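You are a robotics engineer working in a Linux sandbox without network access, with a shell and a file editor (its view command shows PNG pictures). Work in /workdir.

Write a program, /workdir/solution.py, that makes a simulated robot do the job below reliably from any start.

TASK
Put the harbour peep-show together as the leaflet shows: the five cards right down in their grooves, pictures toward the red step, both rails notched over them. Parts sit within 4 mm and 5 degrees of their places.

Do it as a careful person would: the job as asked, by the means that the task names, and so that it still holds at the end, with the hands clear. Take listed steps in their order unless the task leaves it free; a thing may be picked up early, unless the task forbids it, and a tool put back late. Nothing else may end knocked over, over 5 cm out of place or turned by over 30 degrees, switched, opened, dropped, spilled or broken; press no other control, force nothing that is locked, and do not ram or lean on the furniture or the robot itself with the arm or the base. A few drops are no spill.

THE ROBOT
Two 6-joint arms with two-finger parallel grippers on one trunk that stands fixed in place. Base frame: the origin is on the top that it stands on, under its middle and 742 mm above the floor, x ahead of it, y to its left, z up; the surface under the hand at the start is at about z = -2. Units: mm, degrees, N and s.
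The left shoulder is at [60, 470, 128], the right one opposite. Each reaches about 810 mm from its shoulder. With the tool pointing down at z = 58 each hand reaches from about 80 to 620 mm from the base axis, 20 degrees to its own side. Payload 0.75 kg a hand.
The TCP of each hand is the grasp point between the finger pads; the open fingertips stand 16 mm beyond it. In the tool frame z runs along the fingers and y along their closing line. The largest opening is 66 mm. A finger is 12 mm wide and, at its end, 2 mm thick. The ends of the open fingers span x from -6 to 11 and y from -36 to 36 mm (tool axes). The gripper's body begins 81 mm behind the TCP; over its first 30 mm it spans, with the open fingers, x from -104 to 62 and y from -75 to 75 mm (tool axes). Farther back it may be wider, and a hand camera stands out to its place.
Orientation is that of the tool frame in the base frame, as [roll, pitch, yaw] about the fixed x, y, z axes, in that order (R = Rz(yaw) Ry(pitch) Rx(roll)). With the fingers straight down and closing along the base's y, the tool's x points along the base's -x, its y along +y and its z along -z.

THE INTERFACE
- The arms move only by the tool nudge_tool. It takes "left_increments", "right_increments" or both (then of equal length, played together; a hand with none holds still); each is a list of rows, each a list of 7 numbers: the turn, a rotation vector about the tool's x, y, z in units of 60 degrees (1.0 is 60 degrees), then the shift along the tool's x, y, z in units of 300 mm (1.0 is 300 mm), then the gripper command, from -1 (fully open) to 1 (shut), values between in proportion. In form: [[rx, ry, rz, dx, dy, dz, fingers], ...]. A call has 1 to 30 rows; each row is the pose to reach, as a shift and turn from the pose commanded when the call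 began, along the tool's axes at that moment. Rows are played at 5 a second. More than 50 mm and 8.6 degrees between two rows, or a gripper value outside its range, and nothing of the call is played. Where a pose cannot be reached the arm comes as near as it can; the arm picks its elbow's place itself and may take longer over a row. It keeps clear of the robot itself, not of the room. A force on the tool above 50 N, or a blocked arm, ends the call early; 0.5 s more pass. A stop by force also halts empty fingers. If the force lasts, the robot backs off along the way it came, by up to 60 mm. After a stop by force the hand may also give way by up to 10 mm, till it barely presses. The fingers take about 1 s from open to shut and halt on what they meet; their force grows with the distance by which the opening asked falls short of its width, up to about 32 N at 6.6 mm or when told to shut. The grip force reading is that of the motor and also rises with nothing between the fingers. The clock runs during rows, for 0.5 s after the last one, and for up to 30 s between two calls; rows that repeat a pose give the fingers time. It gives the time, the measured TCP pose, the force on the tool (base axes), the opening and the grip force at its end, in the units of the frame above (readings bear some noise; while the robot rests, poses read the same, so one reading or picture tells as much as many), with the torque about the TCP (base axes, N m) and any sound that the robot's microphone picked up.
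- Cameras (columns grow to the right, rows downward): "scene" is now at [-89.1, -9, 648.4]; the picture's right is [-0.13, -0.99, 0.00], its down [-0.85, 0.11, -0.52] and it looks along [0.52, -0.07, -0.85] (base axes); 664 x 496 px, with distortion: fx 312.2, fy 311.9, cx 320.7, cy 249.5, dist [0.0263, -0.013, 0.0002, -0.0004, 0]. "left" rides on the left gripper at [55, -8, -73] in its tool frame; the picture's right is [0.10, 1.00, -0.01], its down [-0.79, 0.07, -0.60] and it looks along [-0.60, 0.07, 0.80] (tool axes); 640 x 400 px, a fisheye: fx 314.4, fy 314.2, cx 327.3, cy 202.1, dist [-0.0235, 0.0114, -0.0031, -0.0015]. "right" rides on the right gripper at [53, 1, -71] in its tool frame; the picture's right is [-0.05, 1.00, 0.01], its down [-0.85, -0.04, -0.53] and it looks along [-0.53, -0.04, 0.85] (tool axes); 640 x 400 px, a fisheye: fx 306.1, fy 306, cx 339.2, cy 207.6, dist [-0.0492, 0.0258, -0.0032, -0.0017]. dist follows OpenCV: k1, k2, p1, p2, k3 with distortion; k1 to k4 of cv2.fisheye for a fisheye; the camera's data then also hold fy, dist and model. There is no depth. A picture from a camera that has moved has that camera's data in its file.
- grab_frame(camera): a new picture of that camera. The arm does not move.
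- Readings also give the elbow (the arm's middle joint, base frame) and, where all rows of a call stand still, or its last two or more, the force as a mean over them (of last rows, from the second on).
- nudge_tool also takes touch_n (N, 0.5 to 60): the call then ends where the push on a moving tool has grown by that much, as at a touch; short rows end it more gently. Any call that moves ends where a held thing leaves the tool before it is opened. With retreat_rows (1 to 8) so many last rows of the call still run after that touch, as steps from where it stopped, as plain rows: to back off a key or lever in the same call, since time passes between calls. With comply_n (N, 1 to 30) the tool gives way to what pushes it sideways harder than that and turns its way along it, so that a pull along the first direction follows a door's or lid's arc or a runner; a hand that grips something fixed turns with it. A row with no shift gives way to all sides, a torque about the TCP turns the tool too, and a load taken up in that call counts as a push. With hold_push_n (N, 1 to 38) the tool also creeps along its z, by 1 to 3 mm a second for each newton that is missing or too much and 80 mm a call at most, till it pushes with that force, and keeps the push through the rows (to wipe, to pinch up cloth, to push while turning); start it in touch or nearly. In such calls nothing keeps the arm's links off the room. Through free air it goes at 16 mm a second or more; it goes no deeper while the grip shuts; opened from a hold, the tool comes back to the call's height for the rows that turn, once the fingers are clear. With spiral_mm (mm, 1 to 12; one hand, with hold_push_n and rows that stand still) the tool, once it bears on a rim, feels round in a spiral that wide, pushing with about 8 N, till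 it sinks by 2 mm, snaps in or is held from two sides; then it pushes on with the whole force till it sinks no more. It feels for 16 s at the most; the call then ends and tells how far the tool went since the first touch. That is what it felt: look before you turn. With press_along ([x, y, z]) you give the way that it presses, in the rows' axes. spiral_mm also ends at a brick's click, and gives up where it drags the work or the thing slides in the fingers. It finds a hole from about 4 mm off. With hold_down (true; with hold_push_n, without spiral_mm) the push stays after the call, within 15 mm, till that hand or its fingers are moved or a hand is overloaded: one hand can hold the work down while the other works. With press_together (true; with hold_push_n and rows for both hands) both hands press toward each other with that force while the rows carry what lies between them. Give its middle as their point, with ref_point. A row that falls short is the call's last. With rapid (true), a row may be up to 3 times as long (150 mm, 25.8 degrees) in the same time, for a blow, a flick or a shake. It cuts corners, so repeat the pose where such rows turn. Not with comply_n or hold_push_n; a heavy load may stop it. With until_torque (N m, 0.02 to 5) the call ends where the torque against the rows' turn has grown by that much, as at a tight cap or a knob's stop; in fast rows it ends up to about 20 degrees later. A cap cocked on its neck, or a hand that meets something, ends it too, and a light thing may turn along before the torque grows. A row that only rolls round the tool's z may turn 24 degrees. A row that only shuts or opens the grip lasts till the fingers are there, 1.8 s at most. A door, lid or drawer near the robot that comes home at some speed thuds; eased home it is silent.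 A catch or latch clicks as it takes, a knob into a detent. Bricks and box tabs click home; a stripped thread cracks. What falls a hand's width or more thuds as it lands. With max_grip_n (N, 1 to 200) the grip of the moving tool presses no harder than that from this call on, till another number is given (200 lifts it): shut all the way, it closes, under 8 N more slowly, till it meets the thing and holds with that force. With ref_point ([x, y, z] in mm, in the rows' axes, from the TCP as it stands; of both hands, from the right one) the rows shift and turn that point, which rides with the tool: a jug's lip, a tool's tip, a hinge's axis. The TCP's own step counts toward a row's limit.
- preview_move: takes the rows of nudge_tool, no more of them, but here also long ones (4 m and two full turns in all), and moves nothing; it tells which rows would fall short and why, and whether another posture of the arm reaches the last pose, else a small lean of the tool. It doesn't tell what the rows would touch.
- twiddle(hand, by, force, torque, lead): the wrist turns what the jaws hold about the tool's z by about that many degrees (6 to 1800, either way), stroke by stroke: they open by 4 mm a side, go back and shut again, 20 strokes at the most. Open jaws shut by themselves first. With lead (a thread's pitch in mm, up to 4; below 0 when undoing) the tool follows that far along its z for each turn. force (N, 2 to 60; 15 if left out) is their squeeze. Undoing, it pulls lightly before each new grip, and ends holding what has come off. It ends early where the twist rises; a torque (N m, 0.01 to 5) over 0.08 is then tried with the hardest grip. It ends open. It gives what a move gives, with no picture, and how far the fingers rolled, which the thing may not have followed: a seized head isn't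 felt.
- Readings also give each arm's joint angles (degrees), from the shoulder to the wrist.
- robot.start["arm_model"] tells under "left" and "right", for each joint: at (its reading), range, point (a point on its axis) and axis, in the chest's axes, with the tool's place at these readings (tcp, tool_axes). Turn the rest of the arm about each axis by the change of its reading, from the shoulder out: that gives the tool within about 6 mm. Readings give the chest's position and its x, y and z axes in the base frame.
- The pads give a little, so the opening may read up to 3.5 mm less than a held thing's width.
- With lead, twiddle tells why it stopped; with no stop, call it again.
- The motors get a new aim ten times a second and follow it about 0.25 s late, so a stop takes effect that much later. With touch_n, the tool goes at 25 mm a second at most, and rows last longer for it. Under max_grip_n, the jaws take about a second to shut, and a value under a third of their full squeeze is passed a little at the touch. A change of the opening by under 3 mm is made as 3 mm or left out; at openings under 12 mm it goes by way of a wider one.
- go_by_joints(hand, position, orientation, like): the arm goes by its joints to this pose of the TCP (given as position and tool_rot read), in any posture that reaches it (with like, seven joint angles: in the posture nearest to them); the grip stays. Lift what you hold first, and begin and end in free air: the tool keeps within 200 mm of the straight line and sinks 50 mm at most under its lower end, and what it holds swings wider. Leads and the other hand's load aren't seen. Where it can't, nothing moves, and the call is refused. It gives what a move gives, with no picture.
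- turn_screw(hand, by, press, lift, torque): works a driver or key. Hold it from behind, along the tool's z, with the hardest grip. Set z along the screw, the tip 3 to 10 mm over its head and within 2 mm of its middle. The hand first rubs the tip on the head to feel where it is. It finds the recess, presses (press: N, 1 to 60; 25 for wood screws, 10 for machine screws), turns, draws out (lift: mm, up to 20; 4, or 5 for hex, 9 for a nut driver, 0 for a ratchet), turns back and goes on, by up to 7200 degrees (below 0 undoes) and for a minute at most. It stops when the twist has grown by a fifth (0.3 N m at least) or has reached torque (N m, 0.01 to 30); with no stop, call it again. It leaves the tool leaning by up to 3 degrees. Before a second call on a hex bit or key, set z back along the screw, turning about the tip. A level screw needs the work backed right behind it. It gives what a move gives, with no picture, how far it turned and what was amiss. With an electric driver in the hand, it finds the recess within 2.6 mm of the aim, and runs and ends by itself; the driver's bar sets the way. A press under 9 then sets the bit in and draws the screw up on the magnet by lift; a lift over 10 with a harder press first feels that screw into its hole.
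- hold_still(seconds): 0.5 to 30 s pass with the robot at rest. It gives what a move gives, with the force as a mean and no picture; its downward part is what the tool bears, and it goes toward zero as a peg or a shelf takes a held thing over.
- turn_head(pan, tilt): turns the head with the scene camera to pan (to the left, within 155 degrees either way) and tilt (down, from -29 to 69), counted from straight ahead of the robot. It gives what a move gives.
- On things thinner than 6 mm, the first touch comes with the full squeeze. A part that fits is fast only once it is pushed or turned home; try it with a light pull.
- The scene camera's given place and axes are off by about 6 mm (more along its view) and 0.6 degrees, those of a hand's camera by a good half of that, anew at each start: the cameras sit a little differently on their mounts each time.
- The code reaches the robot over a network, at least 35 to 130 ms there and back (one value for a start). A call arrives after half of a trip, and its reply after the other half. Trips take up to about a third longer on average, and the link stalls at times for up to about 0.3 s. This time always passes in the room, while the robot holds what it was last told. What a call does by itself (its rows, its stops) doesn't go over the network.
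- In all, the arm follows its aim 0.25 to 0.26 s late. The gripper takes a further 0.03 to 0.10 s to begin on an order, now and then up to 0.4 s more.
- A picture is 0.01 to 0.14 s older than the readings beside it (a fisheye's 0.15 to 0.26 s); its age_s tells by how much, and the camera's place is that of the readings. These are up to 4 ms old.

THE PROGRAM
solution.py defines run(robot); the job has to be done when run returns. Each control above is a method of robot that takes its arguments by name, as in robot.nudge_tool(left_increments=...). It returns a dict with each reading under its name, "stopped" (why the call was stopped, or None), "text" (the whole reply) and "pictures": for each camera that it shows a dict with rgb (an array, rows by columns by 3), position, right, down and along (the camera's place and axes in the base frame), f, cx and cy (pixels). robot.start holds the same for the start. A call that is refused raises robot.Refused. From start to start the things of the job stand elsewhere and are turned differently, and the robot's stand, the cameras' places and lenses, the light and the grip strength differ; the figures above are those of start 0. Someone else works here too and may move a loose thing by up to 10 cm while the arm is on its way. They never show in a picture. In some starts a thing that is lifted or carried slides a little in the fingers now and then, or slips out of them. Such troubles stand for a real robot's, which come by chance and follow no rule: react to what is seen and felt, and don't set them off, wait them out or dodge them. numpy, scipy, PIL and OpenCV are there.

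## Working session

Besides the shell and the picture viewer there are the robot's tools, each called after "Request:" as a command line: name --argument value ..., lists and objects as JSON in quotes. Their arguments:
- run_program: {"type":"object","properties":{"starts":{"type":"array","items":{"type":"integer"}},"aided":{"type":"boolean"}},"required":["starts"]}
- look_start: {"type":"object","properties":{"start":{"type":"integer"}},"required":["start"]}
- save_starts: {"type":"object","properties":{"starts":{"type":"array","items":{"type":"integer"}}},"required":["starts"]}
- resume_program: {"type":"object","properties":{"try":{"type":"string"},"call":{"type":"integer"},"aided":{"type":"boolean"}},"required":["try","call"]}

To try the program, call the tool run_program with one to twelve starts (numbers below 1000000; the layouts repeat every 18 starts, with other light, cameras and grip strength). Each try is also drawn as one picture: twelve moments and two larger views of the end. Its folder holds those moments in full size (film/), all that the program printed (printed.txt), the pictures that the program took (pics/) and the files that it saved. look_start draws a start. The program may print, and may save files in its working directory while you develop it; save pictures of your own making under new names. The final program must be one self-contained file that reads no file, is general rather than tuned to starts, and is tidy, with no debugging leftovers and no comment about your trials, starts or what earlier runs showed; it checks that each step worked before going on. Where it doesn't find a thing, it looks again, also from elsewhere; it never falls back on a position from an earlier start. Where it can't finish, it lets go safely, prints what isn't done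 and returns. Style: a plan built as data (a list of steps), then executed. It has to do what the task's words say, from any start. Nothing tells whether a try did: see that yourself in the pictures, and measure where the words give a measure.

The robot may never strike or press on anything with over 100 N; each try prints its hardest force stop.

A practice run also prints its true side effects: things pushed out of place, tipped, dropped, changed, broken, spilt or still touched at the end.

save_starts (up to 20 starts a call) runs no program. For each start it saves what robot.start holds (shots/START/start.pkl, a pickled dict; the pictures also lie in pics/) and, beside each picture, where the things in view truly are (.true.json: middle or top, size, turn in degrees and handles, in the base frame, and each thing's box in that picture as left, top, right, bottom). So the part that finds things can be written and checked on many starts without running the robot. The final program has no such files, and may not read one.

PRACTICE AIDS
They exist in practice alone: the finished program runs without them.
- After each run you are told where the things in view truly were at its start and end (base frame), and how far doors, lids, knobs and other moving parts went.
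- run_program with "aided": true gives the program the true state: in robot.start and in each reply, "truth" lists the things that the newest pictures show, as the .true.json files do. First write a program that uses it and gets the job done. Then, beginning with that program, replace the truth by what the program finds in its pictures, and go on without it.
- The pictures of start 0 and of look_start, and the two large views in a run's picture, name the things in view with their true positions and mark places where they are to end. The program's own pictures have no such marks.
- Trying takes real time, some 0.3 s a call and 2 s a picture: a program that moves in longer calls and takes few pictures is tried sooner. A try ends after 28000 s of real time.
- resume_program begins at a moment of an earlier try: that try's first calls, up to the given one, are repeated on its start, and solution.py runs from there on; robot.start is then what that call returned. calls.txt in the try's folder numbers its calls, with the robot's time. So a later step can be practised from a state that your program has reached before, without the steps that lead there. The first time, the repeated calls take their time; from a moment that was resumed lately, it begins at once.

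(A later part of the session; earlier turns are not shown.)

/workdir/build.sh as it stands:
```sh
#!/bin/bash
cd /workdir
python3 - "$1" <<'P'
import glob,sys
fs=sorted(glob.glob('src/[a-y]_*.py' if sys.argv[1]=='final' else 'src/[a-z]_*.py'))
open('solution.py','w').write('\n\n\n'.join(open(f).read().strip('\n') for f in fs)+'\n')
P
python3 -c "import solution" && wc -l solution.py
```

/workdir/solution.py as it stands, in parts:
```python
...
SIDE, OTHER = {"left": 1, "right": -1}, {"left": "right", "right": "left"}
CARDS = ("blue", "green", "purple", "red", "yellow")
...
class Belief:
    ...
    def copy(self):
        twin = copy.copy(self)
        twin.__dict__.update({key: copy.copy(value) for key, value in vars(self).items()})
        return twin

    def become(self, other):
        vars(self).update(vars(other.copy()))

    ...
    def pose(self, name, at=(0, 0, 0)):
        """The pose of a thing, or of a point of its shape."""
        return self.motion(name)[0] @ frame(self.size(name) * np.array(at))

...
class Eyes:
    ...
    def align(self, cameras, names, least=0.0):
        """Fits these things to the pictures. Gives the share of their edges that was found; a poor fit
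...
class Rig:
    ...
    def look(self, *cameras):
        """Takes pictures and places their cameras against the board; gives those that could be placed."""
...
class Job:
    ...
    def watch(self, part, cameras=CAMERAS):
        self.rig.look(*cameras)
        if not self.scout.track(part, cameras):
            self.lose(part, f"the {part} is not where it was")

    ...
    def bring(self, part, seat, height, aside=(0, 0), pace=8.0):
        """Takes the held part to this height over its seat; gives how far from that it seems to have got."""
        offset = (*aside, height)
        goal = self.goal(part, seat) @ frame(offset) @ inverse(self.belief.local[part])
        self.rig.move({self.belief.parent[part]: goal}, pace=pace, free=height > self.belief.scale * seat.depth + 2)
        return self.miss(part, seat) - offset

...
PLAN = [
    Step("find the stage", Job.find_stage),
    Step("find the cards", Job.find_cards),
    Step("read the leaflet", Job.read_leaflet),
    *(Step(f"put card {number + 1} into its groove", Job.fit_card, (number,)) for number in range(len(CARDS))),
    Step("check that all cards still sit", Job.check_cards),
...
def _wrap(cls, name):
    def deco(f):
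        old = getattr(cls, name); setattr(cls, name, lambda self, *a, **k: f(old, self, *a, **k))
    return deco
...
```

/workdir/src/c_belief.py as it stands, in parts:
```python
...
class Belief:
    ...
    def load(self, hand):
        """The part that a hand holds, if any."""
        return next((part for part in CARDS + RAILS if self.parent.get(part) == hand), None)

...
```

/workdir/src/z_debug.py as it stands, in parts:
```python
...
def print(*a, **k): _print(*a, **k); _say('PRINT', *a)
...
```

View /workdir/v/a.png

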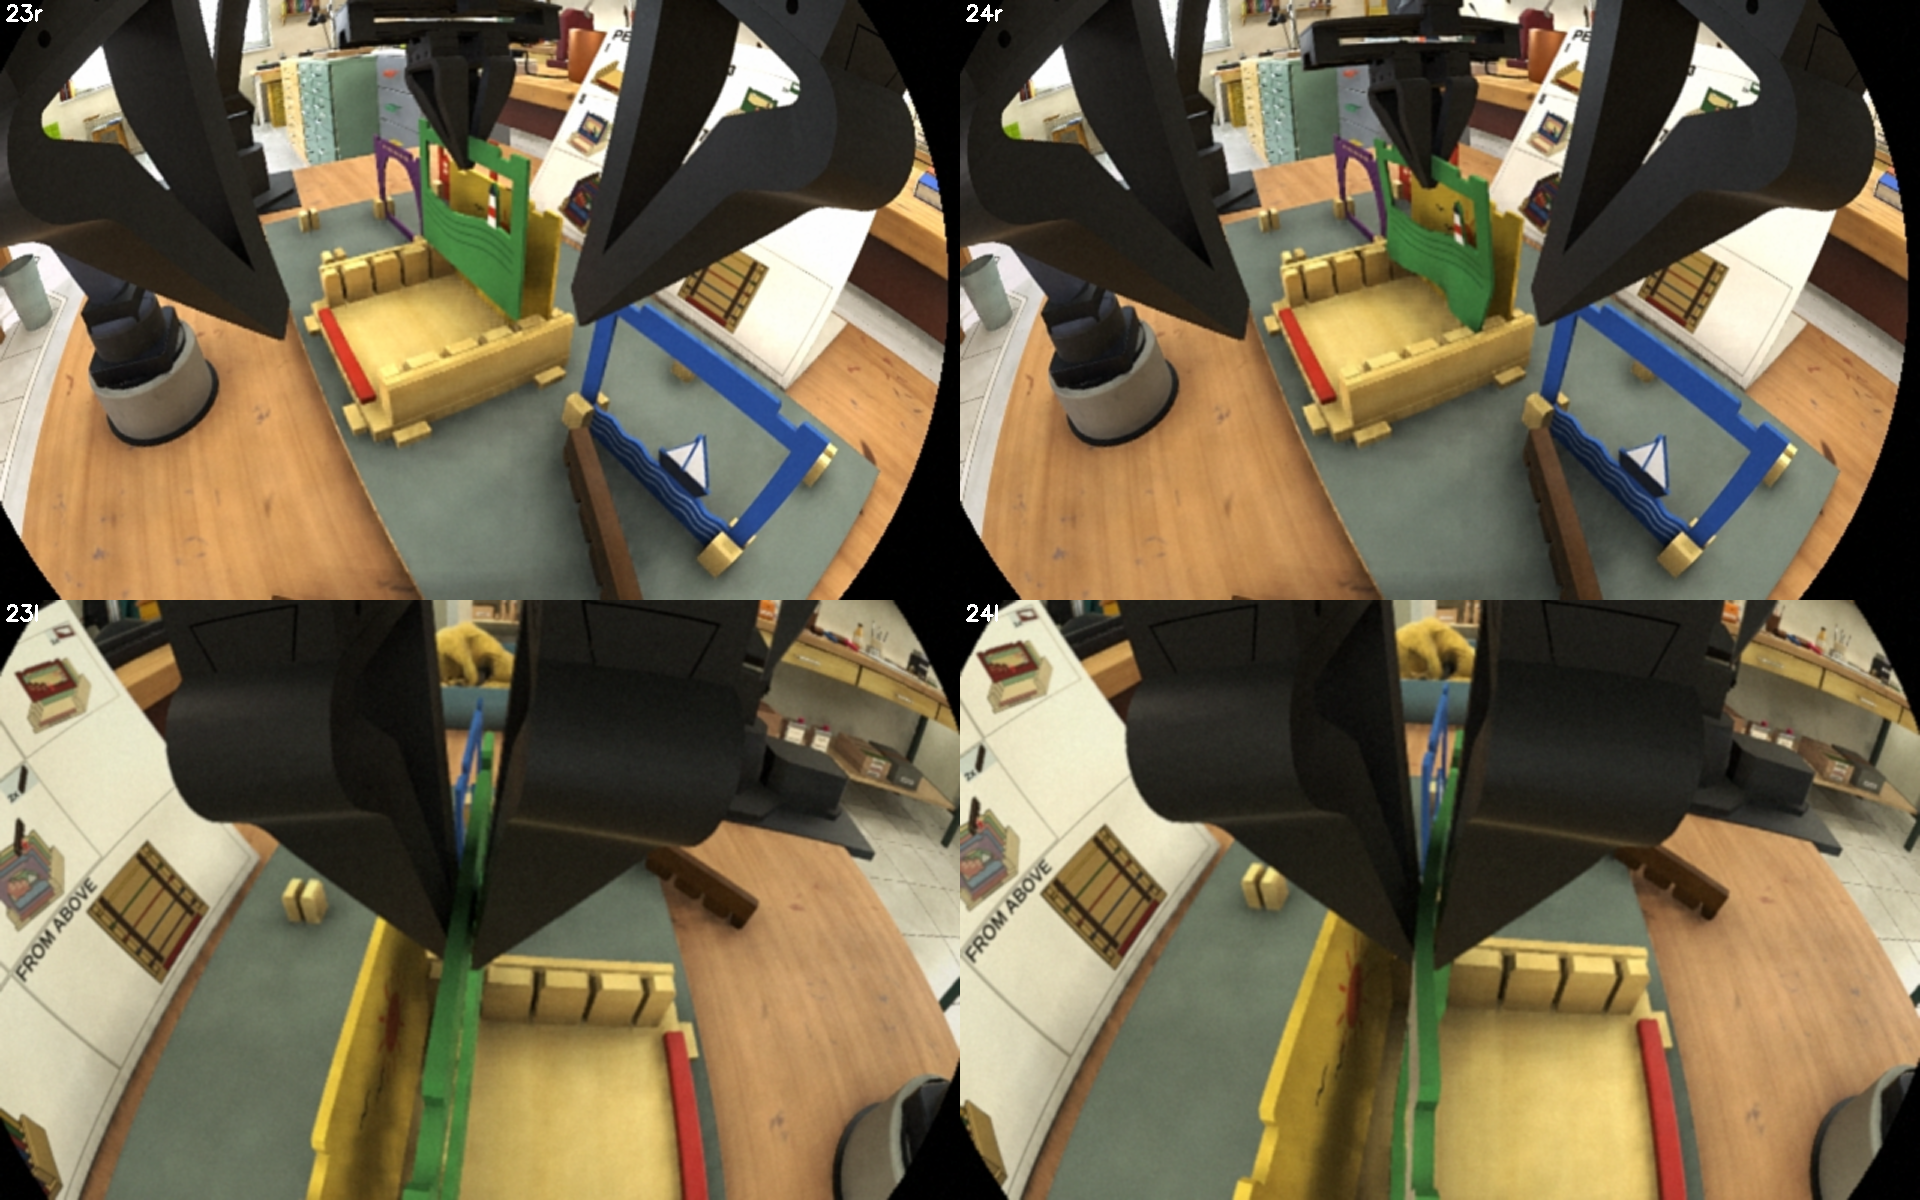

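```bash
cd /workdir && cat > exp1.py <<'EOF'

# ================================================================ experiment (development only)
_R = []
@_wrap(Job, 'enter')
def _(old, s, part, seat):
    if part in ('green', 'red', 'yellow') and not any(r['part'] == part for r in _R):
        hand = s.belief.parent[part]; rim = s.belief.scale * seat.depth
        for aside in [(0, 0), (0, 1), (0, -1), (0, 2), (0, -2), (1, 0), (-1, 0), (2, 0), (-2, 0)]:
            s.bring(part, seat, rim + 7, aside)
            try: s.watch(part)
            except Trouble: pass
            rows = []
            for height in (3, -0.5, -2, -3.5, -5, -6.5):
                e = s.bring(part, seat, rim + height, aside)
                rows.append(np.r_[height, (e + (*aside, 0)).ravel(), s.rig.last[hand + '_wrist_force'], s.rig.last[hand + '_moment'], s.belief.joints[hand], s.rig.slack[hand]])
            _R.append(dict(part=part, hand=hand, aside=aside, rows=np.array(rows), local=s.belief.local[part].copy(), look=len(_LOOKS)))
            s.rig.eyes.pictures = {}
            b = s.belief.copy(); s.rig.look(OTHER[hand]); s.belief.become(b)
            s.bring(part, seat, rim + 12, aside)
            pickle.dump(_R, open('exp.pkl', 'wb'))
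    old(s, part, seat)
PLAN[6:] = []
EOF
./build.sh && cat exp1.py >> solution.py && python -c "import solution"
```

```text
1556 solution.py
```

Request:
run_program --starts '[0,3,7,61]'

```text
start 0: the program ran to its end; ended at 510 s after 488 calls; force stops 0; side effects: none; picture: runs/020_start0/film.png
truly, at the start (base frame, mm): yellow sky card middle [402.0, -212.0, 65.0], turned -85.0 degrees; green hills card middle [175.0, 179.0, 56.0], turned -85.0 degrees; red houses card middle [363.0, 206.0, 59.0], turned -85.0 degrees; blue boat card middle [297.0, -212.0, 61.0], turned -85.0 degrees; purple curtain card middle [270.0, 171.0, 65.0], turned -85.0 degrees; notched rail middle [248.0, -230.0, 24.0], turned -19.0 degrees; notched rail middle [142.0, -235.0, 22.0], turned -117.0 degrees; grooved stage middle [231.0, -23.0, 34.0], turned -85.0 degrees; peep-show board middle [289.0, -18.0, 16.0], turned -85.0 degrees; peep-show leaflet middle [558.0, 6.0, 131.0], turned -87.0 degrees; sap green pigment jar middle [735.0, 184.0, 190.0], turned 107.0 degrees; round brush middle [753.0, -101.0, 246.0], turned 48.0 degrees; round brush middle [758.0, -48.0, 238.0], turned 48.0 degrees
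truly, at the end (base frame, mm): yellow sky card middle [290.0, -18.0, 76.0], turned -85.0 degrees; green hills card middle [263.0, -18.0, 68.0], turned -85.0 degrees; red houses card middle [238.0, -22.0, 70.0], turned -85.0 degrees; blue boat card middle [297.0, -212.0, 61.0], turned -85.0 degrees; purple curtain card middle [270.0, 171.0, 65.0], turned -85.0 degrees; notched rail middle [248.0, -230.0, 24.0], turned -19.0 degrees; notched rail middle [141.0, -236.0, 22.0], turned -117.0 degrees; grooved stage middle [232.0, -23.0, 34.0], turned -85.0 degrees; peep-show board middle [289.0, -18.0, 16.0], turned -85.0 degrees
The peep-show is together.
cpu 70 looks 90

start 3: the program ran to its end; ended at 552 s after 517 calls; force stops 0; side effects: none; picture: runs/020_start3/film.png
truly, at the start (base frame, mm): yellow sky card middle [450.0, -294.0, 67.0], turned -91.0 degrees; green hills card middle [262.0, 126.0, 58.0], turned -91.0 degrees; red houses card middle [455.0, 133.0, 61.0], turned -91.0 degrees; blue boat card middle [344.0, -283.0, 63.0], turned -91.0 degrees; purple curtain card middle [360.0, 108.0, 67.0], turned -91.0 degrees; notched rail middle [282.0, -304.0, 25.0], turned -179.0 degrees; notched rail middle [133.0, -273.0, 12.0], turned -59.0 degrees; grooved stage middle [297.0, -84.0, 35.0], turned -91.0 degrees; peep-show board middle [356.0, -85.0, 17.0], turned -91.0 degrees; peep-show leaflet middle [626.0, -88.0, 131.0], turned -91.0 degrees; yellow t-shirt middle [377.0, -712.0, 35.0], its own corners (two of the hem, then the upper outer ends) [[315.0, -716.0, 4.0], [369.0, -717.0, 5.0], [409.0, -814.0, 4.0], [325.0, -641.0, 4.0]], the middle of its top edge [469.0, -726.0, 7.0], 20% lying open; round brush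 middle [775.0, -206.0, 247.0], turned -2.0 degrees; round brush middle [805.0, -251.0, 254.0], turned -2.0 degrees; shirt tray middle [373.0, -725.0, 29.0], turned -91.0 degrees; grey stoneware pot middle [812.0, -212.0, 196.0], turned -2.0 degrees; round brush middle [818.0, -176.0, 239.0], turned -2.0 degrees
truly, at the end (base frame, mm): yellow sky card middle [358.0, -85.0, 78.0], turned -91.0 degrees; green hills card middle [331.0, -84.0, 69.0], turned -91.0 degrees; red houses card middle [303.0, -84.0, 72.0], turned -91.0 degrees; blue boat card middle [344.0, -283.0, 63.0], turned -91.0 degrees; purple curtain card middle [360.0, 108.0, 67.0], turned -91.0 degrees; notched rail middle [282.0, -304.0, 25.0], turned -179.0 degrees; notched rail middle [133.0, -273.0, 12.0], turned -59.0 degrees; grooved stage middle [298.0, -85.0, 35.0], turned -91.0 degrees; peep-show board middle [356.0, -85.0, 17.0], turned -91.0 degrees
The peep-show is together.
cpu 73 looks 96

start 7: the program ran to its end; ended at 480 s after 491 calls; force stops 0; side effects: none; picture: runs/020_start7/film.png
truly, at the start (base frame, mm): yellow sky card middle [457.0, -233.0, 63.0], turned -84.0 degrees; green hills card middle [233.0, 147.0, 55.0], turned -84.0 degrees; red houses card middle [416.0, 174.0, 57.0], turned -84.0 degrees; blue boat card middle [355.0, -234.0, 59.0], turned -84.0 degrees; purple curtain card middle [326.0, 140.0, 63.0], turned -84.0 degrees; notched rail middle [302.0, -238.0, 24.0], turned -167.0 degrees; notched rail middle [218.0, -254.0, 24.0], turned -40.0 degrees; grooved stage middle [289.0, -50.0, 33.0], turned -84.0 degrees; peep-show board middle [345.0, -44.0, 16.0], turned -84.0 degrees; peep-show leaflet middle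 [612.0, 64.0, 131.0], turned -84.0 degrees
truly, at the end (base frame, mm): yellow sky card middle [347.0, -44.0, 74.0], turned -84.0 degrees; green hills card middle [321.0, -45.0, 66.0], turned -84.0 degrees; red houses card middle [295.0, -49.0, 68.0], turned -84.0 degrees; blue boat card middle [355.0, -234.0, 59.0], turned -84.0 degrees; purple curtain card middle [325.0, 140.0, 63.0], turned -84.0 degrees; notched rail middle [302.0, -238.0, 24.0], turned -167.0 degrees; notched rail middle [218.0, -254.0, 24.0], turned -40.0 degrees; grooved stage middle [290.0, -50.0, 33.0], turned -84.0 degrees; peep-show board middle [345.0, -44.0, 16.0], turned -84.0 degrees; peep-show leaflet middle [612.0, 64.0, 131.0], turned -84.0 degrees
The peep-show is together.
cpu 64 looks 91

start 61: the program ran to its end; ended at 480 s after 488 calls; force stops 0; side effects: none; picture: runs/020_start61/film.png
truly, at the start (base frame, mm): yellow sky card middle [457.0, -233.0, 63.0], turned -84.0 degrees; green hills card middle [233.0, 147.0, 55.0], turned -84.0 degrees; red houses card middle [416.0, 174.0, 57.0], turned -84.0 degrees; blue boat card middle [355.0, -234.0, 59.0], turned -84.0 degrees; purple curtain card middle [326.0, 140.0, 63.0], turned -84.0 degrees; notched rail middle [302.0, -238.0, 24.0], turned -167.0 degrees; notched rail middle [218.0, -254.0, 24.0], turned -40.0 degrees; grooved stage middle [289.0, -50.0, 33.0], turned -84.0 degrees; peep-show board middle [345.0, -44.0, 16.0], turned -84.0 degrees; peep-show leaflet middle [612.0, 64.0, 131.0], turned -84.0 degrees
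truly, at the end (base frame, mm): yellow sky card middle [347.0, -45.0, 74.0], turned -84.0 degrees; green hills card middle [321.0, -45.0, 66.0], turned -84.0 degrees; red houses card middle [295.0, -49.0, 68.0], turned -84.0 degrees; blue boat card middle [355.0, -234.0, 59.0], turned -84.0 degrees; purple curtain card middle [325.0, 140.0, 63.0], turned -84.0 degrees; notched rail middle [302.0, -238.0, 24.0], turned -167.0 degrees; notched rail middle [218.0, -254.0, 24.0], turned -40.0 degrees; grooved stage middle [290.0, -50.0, 33.0], turned -84.0 degrees; peep-show board middle [345.0, -44.0, 16.0], turned -84.0 degrees; peep-show leaflet middle [612.0, 64.0, 131.0], turned -84.0 degrees
The peep-show is together.
cpu 60 looks 90
```

```bash
cd /workdir && cat > e1.py <<'EOF'
import pickle,sys,glob,numpy as np
np.set_printoptions(precision=1,suppress=True,linewidth=200,floatmode='fixed',sign=' ')
for d in sorted(glob.glob(f'runs/{sys.argv[1]}_*')):
    R=pickle.load(open(d+'/exp.pkl','rb')); print(d)
    for r in R:
        w=r['rows']; F=w[:,9]
        print(r['part'][:3],r['look'],f"{r['aside'][0]:2d}{r['aside'][1]:3d}",'x',(w[2:5,1]+w[2:5,4]).mean().round(1)/2,'y',w[1:5,2].mean().round(1),'Fz',' '.join(f'{f:.0f}' for f in F), 'z %.1f'%(w[-1,0]+(w[-1,3]+w[-1,6])/2), '***' if F[-1]-F[:2].mean()>3.5 else '')
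EOF
python e1.py 020
```

```text
runs/020_start0
yel 15  0  0 x 0.5 y 0.5 Fz -0 1 -2 1 2 1 z -8.2 
yel 17  0  1 x -0.15 y 0.4 Fz 1 -1 2 0 -2 -1 z -6.4 
yel 19  0 -1 x -0.6 y -1.1 Fz 2 -1 2 3 2 2 z -6.3 
yel 21  0  2 x 0.5 y 1.6 Fz 2 -1 -1 2 5 7 z -2.9 ***
yel 23  0 -2 x -0.05 y -1.6 Fz 2 3 -2 3 -0 1 z -6.6 
yel 25  1  0 x 1.2 y -0.2 Fz 3 -0 1 2 1 3 z -6.4 
yel 27 -1  0 x -0.95 y 0.0 Fz -1 1 1 2 -2 1 z -6.2 
yel 29  2  0 x 1.55 y 0.2 Fz 2 2 2 -1 3 2 z -5.6 
yel 31 -2  0 x -2.55 y -0.1 Fz 3 2 -0 0 -2 -1 z -8.0 
gre 42  0  0 x -0.35 y -0.6 Fz 0 2 3 2 3 3 z -5.6 
gre 44  0  1 x 0.25 y 0.5 Fz 3 2 -2 1 2 2 z -5.9 
gre 46  0 -1 x 0.15 y -1.0 Fz 3 2 2 3 2 3 z -3.9 
gre 48  0  2 x 0.75 y 1.7 Fz 3 0 4 4 6 4 z -3.3 
gre 50  0 -2 x 1.0 y -1.5 Fz 3 3 2 3 2 1 z -4.6 
gre 52  1  0 x 0.95 y -0.5 Fz 2 -1 3 3 3 -3 z -6.1 
gre 54 -1  0 x -0.7 y -0.5 Fz 2 -4 2 3 0 2 z -5.8 
gre 56  2  0 x 1.55 y 0.3 Fz 3 6 2 1 2 3 z -7.5 
gre 58 -2  0 x -1.35 y -1.0 Fz 4 -2 3 2 2 2 z -5.4 
red 69  0  0 x 0.95 y 0.1 Fz 3 3 2 3 2 2 z -4.1 
red 71  0  1 x -0.6 y 1.3 Fz 2 3 1 -0 -2 1 z -6.7 
red 73  0 -1 x 0.3 y -0.5 Fz 2 2 2 3 2 2 z -6.3 
red 75  0  2 x -1.3 y 2.1 Fz 3 2 -4 3 3 3 z -3.2 
red 77  0 -2 x 0.95 y -3.1 Fz 3 2 2 3 7 5 z -4.7 
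red 79  1  0 x 0.85 y -0.2 Fz -3 1 2 3 1 1 z -4.0 
red 81 -1  0 x 0.05 y 0.1 Fz 2 3 1 0 0 1 z -7.1 
red 83  2  0 x 1.95 y 0.0 Fz 3 2 3 2 2 2 z -5.1 
red 85 -2  0 x -1.1 y -0.7 Fz 2 3 7 7 5 8 z -7.2 ***
runs/020_start3
yel 15  0  0 x -0.2 y -0.4 Fz 2 3 -2 0 2 2 z -6.1 
yel 17  0  1 x 1.3 y 2.5 Fz -2 2 2 1 4 3 z -3.5 
yel 19  0 -1 x -0.55 y -1.3 Fz 2 4 2 2 1 2 z -4.7 
yel 21  0  2 x -0.15 y 1.4 Fz 3 2 0 2 2 3 z -3.2 
yel 23  0 -2 x -0.4 y -1.3 Fz 4 1 3 1 3 -2 z -9.9 
yel 25  1  0 x 1.35 y 0.4 Fz 2 2 2 0 1 2 z -8.0 
yel 27 -1  0 x -1.35 y -0.1 Fz 3 1 0 2 2 1 z -4.7 
yel 29  2  0 x 2.2 y -0.1 Fz 2 2 3 -2 1 -1 z -6.8 
yel 31 -2  0 x -1.5 y 0.4 Fz 3 2 2 2 4 4 z -5.5 
gre 42  0  0 x -0.45 y 0.2 Fz 2 2 -2 1 2 -2 z -6.8 
gre 44  0  1 x -0.55 y 0.7 Fz 2 2 0 -2 1 -2 z -7.8 
gre 46  0 -1 x -0.05 y -1.0 Fz 1 1 2 2 -3 2 z -9.8 
gre 48  0  2 x -0.75 y 1.9 Fz 1 1 0 0 0 1 z -6.6 
gre 50  0 -2 x -0.65 y -1.4 Fz 2 3 -0 2 3 2 z -7.5 
gre 52  1  0 x 1.5 y 0.1 Fz 2 2 -2 1 -3 2 z -9.6 
gre 54 -1  0 x -0.95 y -0.3 Fz 3 1 2 -0 1 0 z -5.3 
gre 56  2  0 x 3.2 y -2.7 Fz -1 2 3 3 6 8 z -3.8 ***
gre 58 -2  0 x -1.65 y 0.1 Fz 3 1 -2 2 3 1 z -6.6 
red 71  0  0 x -0.35 y -0.1 Fz 3 2 2 1 2 -4 z -5.8 
red 73  0  1 x -0.65 y 0.7 Fz 2 2 -0 2 -0 -2 z -4.0 
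red 75  0 -1 x 0.1 y -0.7 Fz -1 -1 -2 0 1 2 z -4.7 
red 77  0  2 x -0.4 y 1.9 Fz 1 1 3 -1 -2 3 z -8.0 
red 79  0 -2 x -0.8 y -2.5 Fz 2 2 3 -0 2 3 z -2.3 
red 81  1  0 x 1.5 y -0.2 Fz 2 2 -1 2 3 -0 z -7.3 
red 83 -1  0 x -1.0 y -0.6 Fz 2 3 1 3 2 3 z -4.4 
red 85  2  0 x 2.3 y 0.6 Fz 3 -0 1 1 2 1 z -6.5 
red 87 -2  0 x -1.3 y -0.1 Fz 2 2 4 -2 6 0 z -3.8 
runs/020_start61
yel 15  0  0 x 0.0 y -0.5 Fz 1 0 0 -0 3 2 z -6.6 
yel 17  0  1 x 0.85 y 2.0 Fz 2 3 3 5 3 2 z -6.2 
yel 19  0 -1 x 0.2 y -0.8 Fz 2 -2 -1 2 3 3 z -2.4 
yel 21  0  2 x 0.0 y 1.7 Fz 3 3 2 2 0 0 z -5.3 
yel 23  0 -2 x -0.45 y -1.7 Fz 2 3 4 2 1 -3 z -5.3 
yel 25  1  0 x 1.45 y -0.7 Fz 3 2 -3 -0 2 -0 z -7.3 
yel 27 -1  0 x -1.1 y 0.1 Fz 1 1 3 -2 2 2 z -4.6 
yel 29  2  0 x 1.55 y -0.2 Fz 2 3 1 2 2 3 z -5.6 
yel 31 -2  0 x -1.8 y -0.4 Fz 2 1 3 4 4 7 z -2.0 ***
gre 42  0  0 x -0.3 y 0.7 Fz 0 -0 2 2 1 2 z -7.6 
gre 44  0  1 x 0.85 y 0.7 Fz 2 1 2 2 2 2 z -4.6 
gre 46  0 -1 x 0.15 y -0.7 Fz 2 -2 2 1 3 1 z -6.3 
gre 48  0  2 x -0.55 y 1.8 Fz 1 1 3 1 2 3 z -5.5 
gre 50  0 -2 x 1.25 y -3.5 Fz 0 3 2 2 2 8 z -2.1 ***
gre 52  1  0 x 1.55 y -0.4 Fz 2 3 3 3 2 3 z -3.9 
gre 54 -1  0 x -0.9 y -0.1 Fz 2 2 -4 -2 2 5 z -3.9 
gre 56  2  0 x 2.35 y -1.6 Fz -1 7 4 7 8 7 z -5.3 ***
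gre 58 -2  0 x -1.9 y 0.9 Fz 2 2 2 2 3 2 z -3.7 
red 69  0  0 x -0.05 y -0.6 Fz 2 1 -3 -1 3 3 z -6.7 
red 71  0  1 x 0.1 y 0.6 Fz 1 1 2 -2 1 -3 z -5.4 
red 73  0 -1 x 1.15 y -1.4 Fz 3 6 -1 4 4 6 z -4.3 
red 75  0  2 x -0.15 y 2.1 Fz -1 1 4 3 4 2 z -3.8 
red 77  0 -2 x 1.5 y -2.2 Fz 3 1 6 4 6 9 z -6.4 ***
red 79  1  0 x 1.1 y 0.1 Fz -3 -0 1 -1 1 2 z -4.7 
red 81 -1  0 x -0.9 y 1.3 Fz 1 2 -3 -2 -1 -1 z -5.0 
red 83  2  0 x 2.6 y -0.4 Fz -0 1 -2 -3 3 3 z -6.1 
red 85 -2  0 x -1.55 y -0.8 Fz 2 1 3 4 -1 -3 z -5.2 
runs/020_start7
yel 15  0  0 x 0.15 y -0.4 Fz 2 2 -2 0 -0 -0 z -7.3 
yel 17  0  1 x 0.25 y 1.0 Fz 2 2 2 2 1 4 z -3.2 
yel 19  0 -1 x 0.55 y -0.8 Fz 2 2 -1 1 2 3 z -4.8 
yel 21  0  2 x 0.45 y 1.8 Fz 0 2 1 2 3 4 z -6.1 
yel 23  0 -2 x 0.05 y -1.4 Fz 2 2 3 -2 1 2 z -5.1 
yel 25  1  0 x 1.25 y -0.6 Fz 3 2 3 2 -2 -1 z -6.9 
yel 27 -1  0 x -1.05 y 0.1 Fz 1 0 -0 2 1 -1 z -4.7 
yel 29  2  0 x 1.3 y -0.9 Fz -1 3 -0 2 4 -3 z -6.6 
yel 31 -2  0 x -2.0 y 0.5 Fz 2 2 1 5 5 6 z -2.9 ***
gre 42  0  0 x 0.1 y 0.2 Fz 2 1 -0 -2 3 3 z -5.8 
gre 44  0  1 x -0.05 y 0.5 Fz 3 2 2 0 -2 0 z -5.5 
gre 46  0 -1 x -0.35 y -0.6 Fz 3 0 -1 1 1 2 z -7.6 
gre 48  0  2 x 0.1 y 1.1 Fz -2 1 2 -1 -1 0 z -4.6 
gre 50  0 -2 x -0.05 y -1.2 Fz 1 1 1 2 1 4 z -5.1 
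gre 52  1  0 x 1.3 y -0.2 Fz 2 2 2 2 2 2 z -6.1 
gre 54 -1  0 x -0.95 y 0.1 Fz -2 2 2 2 -0 -3 z -6.3 
gre 56  2  0 x 2.6 y -1.5 Fz 2 2 3 2 5 8 z -0.0 ***
gre 58 -2  0 x -1.9 y -0.4 Fz 1 3 -1 2 3 -0 z -3.9 
red 69  0  0 x -1.4 y -0.4 Fz 3 2 -3 -0 1 1 z -5.7 
red 71  0  1 x 0.25 y 0.4 Fz 2 1 1 -0 -2 1 z -2.6 
red 73  0 -1 x 0.15 y -1.0 Fz 3 -2 5 -1 4 3 z -5.7 
red 75  0  2 x 0.2 y 2.1 Fz 2 3 1 4 4 2 z -4.4 
red 77  0 -2 x 0.15 y -1.2 Fz 3 -0 2 -2 4 4 z -2.9 
red 79  1  0 x -0.0 y 0.5 Fz 0 1 2 2 3 -1 z -7.9 
red 81 -1  0 x -0.3 y 0.2 Fz 1 -1 2 -2 2 -1 z -6.7 
red 83  2  0 x 2.45 y -0.5 Fz 3 5 -0 3 2 6 z -3.7 
red 85 -2  0 x -2.6 y -0.3 Fz 2 2 2 1 2 -2 z -6.2 
```

```bash
cd /workdir && cat > exp2.py <<'EOF'

# ================================================================ experiment (development only)
_R = []
@_wrap(Job, 'enter')
def _(old, s, part, seat):
    if part in CARDS and not any(r['part'] == part for r in _R):
        hand = s.belief.parent[part]; rim = s.belief.scale * seat.depth
        rng = np.random.default_rng(int(abs(s.belief.pose(hand)[:3, 3]).sum() * 100))
        for aside in rng.uniform(-2, 2, (7, 2)):
            s.bring(part, seat, rim + 7, aside)
            try: s.watch(part)
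            except Trouble: pass
            rows = []
            for height in (3, -0.5, -3.5, -7):
                e = s.bring(part, seat, rim + height, aside)
                rows.append(np.r_[height, (e + (*aside, 0)).ravel(), s.rig.last[hand + '_wrist_force'], s.rig.last[hand + '_moment'], s.belief.joints[hand], s.rig.slack[hand]])
            b = s.belief.copy(); s.rig.look(OTHER[hand]); sc = s.rig.eyes.align([OTHER[hand]], [part]); s.belief.become(b)
            _R.append(dict(part=part, hand=hand, aside=aside, rows=np.array(rows), local=s.belief.local[part].copy(), look=len(_LOOKS) - 1, score=sc))
            s.bring(part, seat, rim + 20, aside)
            pickle.dump(_R, open('exp.pkl', 'wb'))
    old(s, part, seat)
PLAN[8:] = []
EOF
./build.sh && cat exp2.py >> solution.py && python -c "import solution"
```

```text
1556 solution.py
```

Request:
run_program --starts '[0,3,6,7,30,1,2,5]'

```text
start 0: the program ran to its end; ended at 645 s after 613 calls; force stops 0; side effects: none; picture: runs/021_start0/film.png
truly, at the start (base frame, mm): yellow sky card middle [402.0, -212.0, 65.0], turned -85.0 degrees; green hills card middle [175.0, 179.0, 56.0], turned -85.0 degrees; red houses card middle [363.0, 206.0, 59.0], turned -85.0 degrees; blue boat card middle [297.0, -212.0, 61.0], turned -85.0 degrees; purple curtain card middle [270.0, 171.0, 65.0], turned -85.0 degrees; notched rail middle [248.0, -230.0, 24.0], turned -19.0 degrees; notched rail middle [142.0, -235.0, 22.0], turned -117.0 degrees; grooved stage middle [231.0, -23.0, 34.0], turned -85.0 degrees; peep-show board middle [289.0, -18.0, 16.0], turned -85.0 degrees; peep-show leaflet middle [558.0, 6.0, 131.0], turned -87.0 degrees; sap green pigment jar middle [735.0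, 184.0, 190.0], turned 107.0 degrees; round brush middle [753.0, -101.0, 246.0], turned 48.0 degrees; round brush middle [758.0, -48.0, 238.0], turned 48.0 degrees
truly, at the end (base frame, mm): yellow sky card middle [289.0, -17.0, 76.0], turned -85.0 degrees; green hills card middle [263.0, -17.0, 68.0], turned -85.0 degrees; red houses card middle [236.0, -21.0, 70.0], turned -85.0 degrees; blue boat card middle [210.0, -24.0, 73.0], turned -85.0 degrees; purple curtain card middle [184.0, -26.0, 76.0], turned -85.0 degrees; notched rail middle [248.0, -230.0, 24.0], turned -19.0 degrees; notched rail middle [141.0, -236.0, 22.0], turned -118.0 degrees; grooved stage middle [230.0, -23.0, 34.0], turned -85.0 degrees; peep-show board middle [289.0, -18.0, 16.0], turned -85.0 degrees
The peep-show is together.
cpu 96 looks 125

start 3: the program ran to its end; ended at 659 s after 605 calls; force stops 0; side effects: none; picture: runs/021_start3/film.png
truly, at the start (base frame, mm): yellow sky card middle [450.0, -294.0, 67.0], turned -91.0 degrees; green hills card middle [262.0, 126.0, 58.0], turned -91.0 degrees; red houses card middle [455.0, 133.0, 61.0], turned -91.0 degrees; blue boat card middle [344.0, -283.0, 63.0], turned -91.0 degrees; purple curtain card middle [360.0, 108.0, 67.0], turned -91.0 degrees; notched rail middle [282.0, -304.0, 25.0], turned -179.0 degrees; notched rail middle [133.0, -273.0, 12.0], turned -59.0 degrees; grooved stage middle [297.0, -84.0, 35.0], turned -91.0 degrees; peep-show board middle [356.0, -85.0, 17.0], turned -91.0 degrees; peep-show leaflet middle [626.0, -88.0, 131.0], turned -91.0 degrees; yellow t-shirt middle [377.0, -712.0, 35.0], its own corners (two of the hem, then the upper outer ends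) [[315.0, -716.0, 4.0], [369.0, -717.0, 5.0], [409.0, -814.0, 4.0], [325.0, -641.0, 4.0]], the middle of its top edge [469.0, -726.0, 7.0], 20% lying open; round brush middle [775.0, -206.0, 247.0], turned -2.0 degrees; round brush middle [805.0, -251.0, 254.0], turned -2.0 degrees; shirt tray middle [373.0, -725.0, 29.0], turned -91.0 degrees; grey stoneware pot middle [812.0, -212.0, 196.0], turned -2.0 degrees; round brush middle [818.0, -176.0, 239.0], turned -2.0 degrees
truly, at the end (base frame, mm): yellow sky card middle [357.0, -86.0, 78.0], turned -91.0 degrees; green hills card middle [330.0, -83.0, 69.0], turned -91.0 degrees; red houses card middle [303.0, -84.0, 72.0], turned -91.0 degrees; blue boat card middle [276.0, -85.0, 74.0], turned -91.0 degrees; purple curtain card middle [249.0, -85.0, 78.0], turned -91.0 degrees; notched rail middle [282.0, -304.0, 25.0], turned -179.0 degrees; notched rail middle [133.0, -273.0, 12.0], turned -59.0 degrees; grooved stage middle [297.0, -85.0, 35.0], turned -91.0 degrees; peep-show board middle [356.0, -85.0, 17.0], turned -91.0 degrees
[gre 3]The peep-show is together.
cpu 91 looks 124

start 6: the program ran to its end; ended at 618 s after 622 calls; force stops 0; side effects: none; picture: runs/021_start6/film.png
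truly, at the start (base frame, mm): yellow sky card middle [450.0, -251.0, 61.0], turned -92.0 degrees; green hills card middle [274.0, 159.0, 52.0], turned -92.0 degrees; red houses card middle [461.0, 162.0, 55.0], turned -92.0 degrees; blue boat card middle [347.0, -239.0, 57.0], turned -92.0 degrees; purple curtain card middle [369.0, 140.0, 61.0], turned -92.0 degrees; notched rail middle [296.0, -237.0, 21.0], turned 177.0 degrees; notched rail middle [180.0, -209.0, 9.0], turned -2.0 degrees; grooved stage middle [305.0, -46.0, 30.0], turned -92.0 degrees; peep-show board middle [362.0, -47.0, 13.0], turned -92.0 degrees; peep-show leaflet middle [632.0, -55.0, 128.0], turned -92.0 degrees
truly, at the end (base frame, mm): yellow sky card middle [363.0, -47.0, 72.0], turned -92.0 degrees; green hills card middle [337.0, -45.0, 64.0], turned -91.0 degrees; red houses card middle [311.0, -45.0, 66.0], turned -92.0 degrees; blue boat card middle [285.0, -46.0, 68.0], turned -91.0 degrees; purple curtain card middle [259.0, -46.0, 72.0], turned -91.0 degrees; notched rail middle [296.0, -237.0, 21.0], turned 177.0 degrees; notched rail middle [179.0, -209.0, 9.0], turned -2.0 degrees; grooved stage middle [305.0, -46.0, 30.0], turned -91.0 degrees; peep-show board middle [362.0, -47.0, 13.0], turned -92.0 degrees
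The peep-show is together.
cpu 90 looks 127

start 7: the program ran to its end; ended at 610 s after 612 calls; force stops 0; side effects: none; picture: runs/021_start7/film.png
truly, at the start (base frame, mm): yellow sky card middle [457.0, -233.0, 63.0], turned -84.0 degrees; green hills card middle [233.0, 147.0, 55.0], turned -84.0 degrees; red houses card middle [416.0, 174.0, 57.0], turned -84.0 degrees; blue boat card middle [355.0, -234.0, 59.0], turned -84.0 degrees; purple curtain card middle [326.0, 140.0, 63.0], turned -84.0 degrees; notched rail middle [302.0, -238.0, 24.0], turned -167.0 degrees; notched rail middle [218.0, -254.0, 24.0], turned -40.0 degrees; grooved stage middle [289.0, -50.0, 33.0], turned -84.0 degrees; peep-show board middle [345.0, -44.0, 16.0], turned -84.0 degrees; peep-show leaflet middle [612.0, 64.0, 131.0], turned -84.0 degrees
truly, at the end (base frame, mm): yellow sky card middle [346.0, -45.0, 74.0], turned -84.0 degrees; green hills card middle [320.0, -45.0, 66.0], turned -84.0 degrees; red houses card middle [294.0, -48.0, 68.0], turned -84.0 degrees; blue boat card middle [269.0, -52.0, 71.0], turned -84.0 degrees; purple curtain card middle [243.0, -55.0, 74.0], turned -84.0 degrees; notched rail middle [302.0, -238.0, 24.0], turned -167.0 degrees; notched rail middle [218.0, -254.0, 24.0], turned -40.0 degrees; grooved stage middle [289.0, -50.0, 33.0], turned -84.0 degrees; peep-show board middle [345.0, -44.0, 16.0], turned -84.0 degrees; peep-show leaflet middle [612.0, 64.0, 131.0], turned -84.0 degrees
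The peep-show is together.
cpu 94 looks 126

start 30: the program ran to its end; ended at 617 s after 606 calls; force stops 0; side effects: none; picture: runs/021_start30/film.png
truly, at the start (base frame, mm): yellow sky card middle [394.0, -225.0, 63.0], turned -85.0 degrees; green hills card middle [174.0, 164.0, 54.0], turned -85.0 degrees; red houses card middle [360.0, 189.0, 57.0], turned -85.0 degrees; blue boat card middle [291.0, -224.0, 59.0], turned -85.0 degrees; purple curtain card middle [270.0, 156.0, 63.0], turned -85.0 degrees; notched rail middle [227.0, -255.0, 23.0], turned -164.0 degrees; notched rail middle [128.0, -265.0, 18.0], turned 72.0 degrees; peep-show board middle [284.0, -31.0, 15.0], turned -85.0 degrees; grooved stage middle [227.0, -36.0, 32.0], turned -85.0 degrees; peep-show leaflet middle [553.0, -9.0, 129.0], turned -85.0 degrees; round brush middle [719.0, -142.0, 236.0], turned 17.0 degrees
truly, at the end (base frame, mm): yellow sky card middle [286.0, -32.0, 74.0], turned -85.0 degrees; green hills card middle [259.0, -32.0, 65.0], turned -85.0 degrees; red houses card middle [233.0, -35.0, 68.0], turned -85.0 degrees; blue boat card middle [208.0, -39.0, 70.0], turned -85.0 degrees; purple curtain card middle [181.0, -40.0, 74.0], turned -85.0 degrees; notched rail middle [227.0, -255.0, 23.0], turned -164.0 degrees; notched rail middle [128.0, -265.0, 18.0], turned 72.0 degrees; grooved stage middle [228.0, -37.0, 32.0], turned -85.0 degrees; peep-show board middle [284.0, -31.0, 15.0], turned -85.0 degrees
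The peep-show is together.
cpu 87 looks 124

start 1: the program ran to its end; ended at 594 s after 604 calls; force stops 0; side effects: none; picture: runs/021_start1/film.png
truly, at the start (base frame, mm): yellow sky card middle [409.0, -236.0, 63.0], turned -89.0 degrees; green hills card middle [208.0, 174.0, 55.0], turned -89.0 degrees; red houses card middle [399.0, 187.0, 57.0], turned -89.0 degrees; blue boat card middle [303.0, -229.0, 59.0], turned -89.0 degrees; purple curtain card middle [303.0, 159.0, 63.0], turned -89.0 degrees; notched rail middle [206.0, -202.0, 22.0], turned 144.0 degrees; notched rail middle [108.0, -237.0, 9.0], turned -38.0 degrees; peep-show board middle [308.0, -32.0, 14.0], turned -89.0 degrees; grooved stage middle [250.0, -34.0, 32.0], turned -89.0 degrees; peep-show leaflet middle [576.0, -51.0, 129.0], turned -89.0 degrees
truly, at the end (base frame, mm): yellow sky card middle [310.0, -33.0, 75.0], turned -89.0 degrees; green hills card middle [282.0, -31.0, 66.0], turned -89.0 degrees; red houses card middle [256.0, -32.0, 69.0], turned -88.0 degrees; blue boat card middle [229.0, -34.0, 71.0], turned -89.0 degrees; purple curtain card middle [202.0, -35.0, 75.0], turned -88.0 degrees; notched rail middle [206.0, -202.0, 22.0], turned 144.0 degrees; notched rail middle [108.0, -237.0, 9.0], turned -38.0 degrees; grooved stage middle [250.0, -34.0, 32.0], turned -89.0 degrees; peep-show board middle [308.0, -32.0, 14.0], turned -89.0 degrees; peep-show leaflet middle [576.0, -51.0, 129.0], turned -89.0 degrees
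The peep-show is together.
cpu 83 looks 124

start 2: the program ran to its end; ended at 655 s after 605 calls; force stops 0; side effects: none; picture: runs/021_start2/film.png
truly, at the start (base frame, mm): yellow sky card middle [399.0, -297.0, 66.0], turned -95.0 degrees; green hills card middle [242.0, 135.0, 57.0], turned -95.0 degrees; red houses card middle [435.0, 128.0, 60.0], turned -95.0 degrees; blue boat card middle [294.0, -278.0, 62.0], turned -95.0 degrees; purple curtain card middle [335.0, 110.0, 66.0], turned -95.0 degrees; notched rail middle [210.0, -298.0, 24.0], turned 13.0 degrees; notched rail middle [90.0, -206.0, 11.0], turned -59.0 degrees; grooved stage middle [261.0, -77.0, 34.0], turned -95.0 degrees; peep-show board middle [320.0, -82.0, 16.0], turned -95.0 degrees; peep-show leaflet middle [589.0, -105.0, 131.0], turned -95.0 degrees; round brush middle [782.0, -233.0, 239.0], turned 20.0 degrees; round brush middle [824.0, -261.0, 246.0], turned 20.0 degrees; round brush middle [809.0, -192.0, 232.0], turned 20.0 degrees; grey stoneware pot middle [816.0, -225.0, 191.0], turned 20.0 degrees; round brush middle [848.0, -218.0, 225.0], turned 20.0 degrees
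truly, at the end (base frame, mm): yellow sky card middle [321.0, -81.0, 77.0], turned -95.0 degrees; green hills card middle [294.0, -76.0, 68.0], turned -95.0 degrees; red houses card middle [267.0, -75.0, 71.0], turned -95.0 degrees; blue boat card middle [240.0, -75.0, 73.0], turned -95.0 degrees; purple curtain card middle [213.0, -72.0, 77.0], turned -95.0 degrees; notched rail middle [210.0, -298.0, 24.0], turned 13.0 degrees; notched rail middle [90.0, -206.0, 11.0], turned -59.0 degrees; grooved stage middle [261.0, -77.0, 34.0], turned -95.0 degrees; peep-show board middle [320.0, -82.0, 16.0], turned -95.0 degrees
[blu 5]The peep-show is together.
cpu 92 looks 124

start 5: the program ran to its end; ended at 804 s after 820 calls; force stops 0; side effects: none; picture: runs/021_start5/film.png
truly, at the start (base frame, mm): yellow sky card middle [406.0, -220.0, 58.0], turned -85.0 degrees; green hills card middle [175.0, 182.0, 50.0], turned -85.0 degrees; red houses card middle [368.0, 208.0, 52.0], turned -85.0 degrees; blue boat card middle [299.0, -220.0, 55.0], turned -85.0 degrees; purple curtain card middle [272.0, 173.0, 58.0], turned -85.0 degrees; notched rail middle [238.0, -252.0, 17.0], turned -6.0 degrees; notched rail middle [178.0, -209.0, 17.0], turned 29.0 degrees; grooved stage middle [231.0, -26.0, 27.0], turned -85.0 degrees; peep-show board middle [290.0, -20.0, 9.0], turned -85.0 degrees; peep-show leaflet middle [568.0, -20.0, 123.0], turned -85.0 degrees; round brush middle [735.0, -194.0, 251.0], turned -51.0 degrees; round brush middle [749.0, -139.0, 243.0], turned -51.0 degrees
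truly, at the end (base frame, mm): yellow sky card middle [287.0, -21.0, 71.0], turned -85.0 degrees; green hills card middle [258.0, -21.0, 63.0], turned -85.0 degrees; red houses card middle [232.0, -24.0, 67.0], turned -85.0 degrees; blue boat card middle [205.0, -27.0, 71.0], turned -85.0 degrees; purple curtain card middle [368.0, 207.0, 58.0], turned -84.0 degrees; notched rail middle [238.0, -252.0, 17.0], turned -6.0 degrees; notched rail middle [178.0, -209.0, 17.0], turned 29.0 degrees; grooved stage middle [224.0, -26.0, 30.0], turned -85.0 degrees; peep-show board middle [290.0, -21.0, 9.0], turned -85.0 degrees
Could not put card 5 into its groove: the purple does not go right down.
[pur 4]Could not put card 5 into its groove: the purple is not where it was.
Could not put card 5 into its groove: the purple is not where it was.
[pur 4]Could not put card 5 into its groove: the purple is not where it was.
[pur 5]Could not put card 5 into its groove: the purple is not where it was.
[pur 4]Not done: put card 5 into its groove.
cpu 125 looks 166
```

```bash
cd /workdir && cat > e2.py <<'EOF'
import pickle,sys,glob,numpy as np,cv2
np.set_printoptions(precision=1,suppress=True,linewidth=200)
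A=[]
for d in sorted(glob.glob(f'runs/{sys.argv[1]}_*')):
    for r in pickle.load(open(d+'/exp.pkl','rb')):
        w=r['rows']; F=w[:,9]; r.update(d=d[5:],dF=F[-1]-max(F[0],1.5),x=(w[1,1]+w[1,4])/2,y=w[1,2],z=w[-1,0]+(w[-1,3]+w[-1,6])/2); A.append(r)
im=np.full((420,5*380,3),255,np.uint8)
for i,p in enumerate(['yellow','blue','green','red','purple']):
    c=np.array([190+380*i,220]); cv2.putText(im,p,(c[0]-40,20),0,.7,(0,0,0),2)
    for k in range(-3,4):
        col=(0,0,0) if k==0 else (220,220,220)
        cv2.line(im,(c[0]+55*k,c[1]-170),(c[0]+55*k,c[1]+170),col); cv2.line(im,(c[0]-170,c[1]+55*k),(c[0]+170,c[1]+55*k),col)
    for r in A:
        if r['part']==p:
            q=tuple(int(v) for v in c+55*np.array([r['aside'][0],-r['aside'][1]]))
            cv2.circle(im,q,int(3+max(r['dF'],0)),(0,0,255) if r['score']<0.6 else (0,160,255) if r['dF']>3 else (0,160,0),-1)
cv2.imwrite('v/a.png',im)
for r in A:
    if r['score']<0.55 or r['dF']>5: print(r['d'],r['part'][:3],r['look'],r['aside'],f"xy {r['x']:.1f} {r['y']:.1f} z {r['z']:.1f} sc {r['score']:.2f}",r['rows'][:,9])
print(len(A))
EOF
python e2.py 021
```

```text
021_start0 yel 15 [-1.3  1.8] xy -1.9 2.3 z -1.5 sc 0.95 [1.4 1.9 3.2 6.7]
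021_start0 gre 42 [-0.  -0.4] xy 0.8 1.1 z -3.8 sc 0.82 [ 2.2  2.4 -0.1  9.1]
021_start0 gre 46 [ 0.8 -1.4] xy 1.7 -2.1 z -4.4 sc 0.38 [-0.1  0.2  1.7  5.6]
021_start0 gre 50 [ 0.6 -1.9] xy 1.0 -4.6 z -2.8 sc 0.25 [-2.   0.6  2.3  5.5]
021_start0 red 67 [ 1.9 -1.9] xy 2.2 -2.0 z -5.2 sc 0.39 [0.2 5.3 7.1 7.2]
021_start0 red 73 [ 1.7 -0.9] xy 2.1 -1.1 z -6.2 sc 0.42 [ 2.6  2.4 -0.3  7.8]
021_start0 blu 84 [-1.2  1.7] xy -1.1 1.3 z -3.5 sc 0.42 [0.9 2.6 5.3 5.4]
021_start0 blu 86 [-1.9 -1.7] xy -2.8 -1.9 z -5.0 sc 0.19 [1.9 0.6 2.6 4.9]
021_start0 blu 90 [0.7 1.5] xy 0.1 2.5 z -4.8 sc 0.31 [1.2 2.  4.  5.6]
021_start0 pur 107 [ 1.4 -0.3] xy 1.9 -0.7 z -4.2 sc 0.41 [1.5 1.5 1.8 4.2]
021_start1 gre 40 [ 1.1 -1.9] xy -0.3 -2.4 z -5.6 sc 0.35 [1.7 2.3 5.7 7. ]
021_start1 pur 115 [ 1.9 -1.4] xy 2.3 -1.2 z -2.9 sc 0.30 [1.2 2.1 4.5 5.8]
021_start2 gre 40 [1.8 1.5] xy 2.0 1.8 z -2.6 sc 0.27 [-3.3  0.   4.9  2.2]
021_start2 red 69 [ 1.1 -2. ] xy 1.4 -1.7 z -6.0 sc 0.35 [2.3 1.9 3.7 2.3]
021_start2 blu 84 [2. 2.] xy 2.1 2.0 z -5.6 sc 0.06 [2.1 4.2 5.4 6.5]
021_start2 blu 92 [-1.8  2. ] xy -1.4 2.1 z -5.8 sc 0.31 [0.7 1.1 3.1 5.5]
021_start3 gre 40 [ 1.8 -0.9] xy 3.6 -2.9 z -4.3 sc 0.42 [1.4 4.6 2.8 4.2]
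021_start3 red 73 [ 1.4 -1.3] xy 1.1 -2.3 z -4.1 sc 0.52 [0.3 1.  1.1 6. ]
021_start30 gre 42 [1.2 1.8] xy 1.7 2.4 z -7.0 sc 0.12 [1.5 1.6 1.2 4.9]
021_start30 red 67 [-1.2 -2. ] xy -1.3 -2.3 z -6.1 sc 0.21 [-1.5  2.7  6.4  4.2]
021_start30 red 69 [1.3 1.1] xy 1.7 0.0 z -1.5 sc 0.43 [-3.5  2.7  4.4  7.9]
021_start30 blu 84 [1.1 1.6] xy 1.7 1.4 z -5.0 sc 0.44 [2.9 3.2 4.  6.1]
021_start30 pur 107 [-0.3 -1.9] xy 0.4 -1.8 z -5.0 sc 0.27 [0.9 2.7 1.5 4.8]
021_start30 pur 117 [-0.9 -0.3] xy -2.0 -0.4 z -4.4 sc 0.48 [ 2.1  2.3  1.7 13.3]
021_start5 pur 113 [-1.8 -1.7] xy -1.4 -2.1 z -5.6 sc 0.14 [3.  1.7 5.2 4.5]
021_start5 pur 115 [1.8 0.2] xy 2.6 0.2 z -2.6 sc 0.16 [-1.2  3.   4.   7. ]
021_start5 pur 117 [ 1.8 -1.3] xy 1.5 -1.5 z -3.4 sc 0.08 [2.9 5.3 5.7 7.4]
021_start5 pur 119 [ 0.8 -0.7] xy 1.0 -1.0 z -5.6 sc 0.11 [4.4 4.3 5.7 4.7]
021_start6 yel 23 [ 2.  -0.7] xy 3.8 -1.5 z -1.7 sc 0.22 [ 2.  10.7  5.1  7.4]
021_start6 yel 27 [-1.7  0.5] xy -1.4 0.2 z -3.9 sc 0.35 [1.  3.5 4.1 8.4]
021_start6 blu 87 [ 1.9 -1.6] xy 2.0 -2.9 z -3.5 sc 0.12 [1.4 2.3 6.4 5.2]
021_start6 blu 91 [-1.4  2. ] xy -1.4 2.0 z -4.4 sc 0.23 [1.1 1.  6.3 6. ]
021_start6 pur 115 [ 1.1 -1.7] xy 1.6 -2.0 z -3.2 sc 0.34 [1.9 1.1 3.5 8.3]
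021_start6 pur 117 [-1.7 -1.6] xy -1.6 -1.2 z -5.5 sc 0.16 [ 0.4  1.   3.4 -0.5]
021_start6 pur 119 [ 1.3 -0.2] xy 2.0 -0.4 z -4.4 sc 0.18 [-1.8  3.5 -0.1  2.9]
021_start7 gre 38 [-1.6 -1.9] xy -0.0 -1.3 z -5.2 sc 0.26 [ 0.9 -1.7  6.   7.7]
021_start7 gre 48 [ 1.4 -1.8] xy 0.8 -1.0 z -4.3 sc 0.53 [1.9 2.9 3.9 7.1]
021_start7 pur 111 [-1.3  1.3] xy -1.8 0.6 z -5.9 sc 0.55 [0.2 2.  2.8 2.6]
021_start7 pur 113 [-1.2 -1.7] xy -0.6 -2.3 z -4.0 sc 0.27 [-2.3 -1.9  2.   5.6]
280
```

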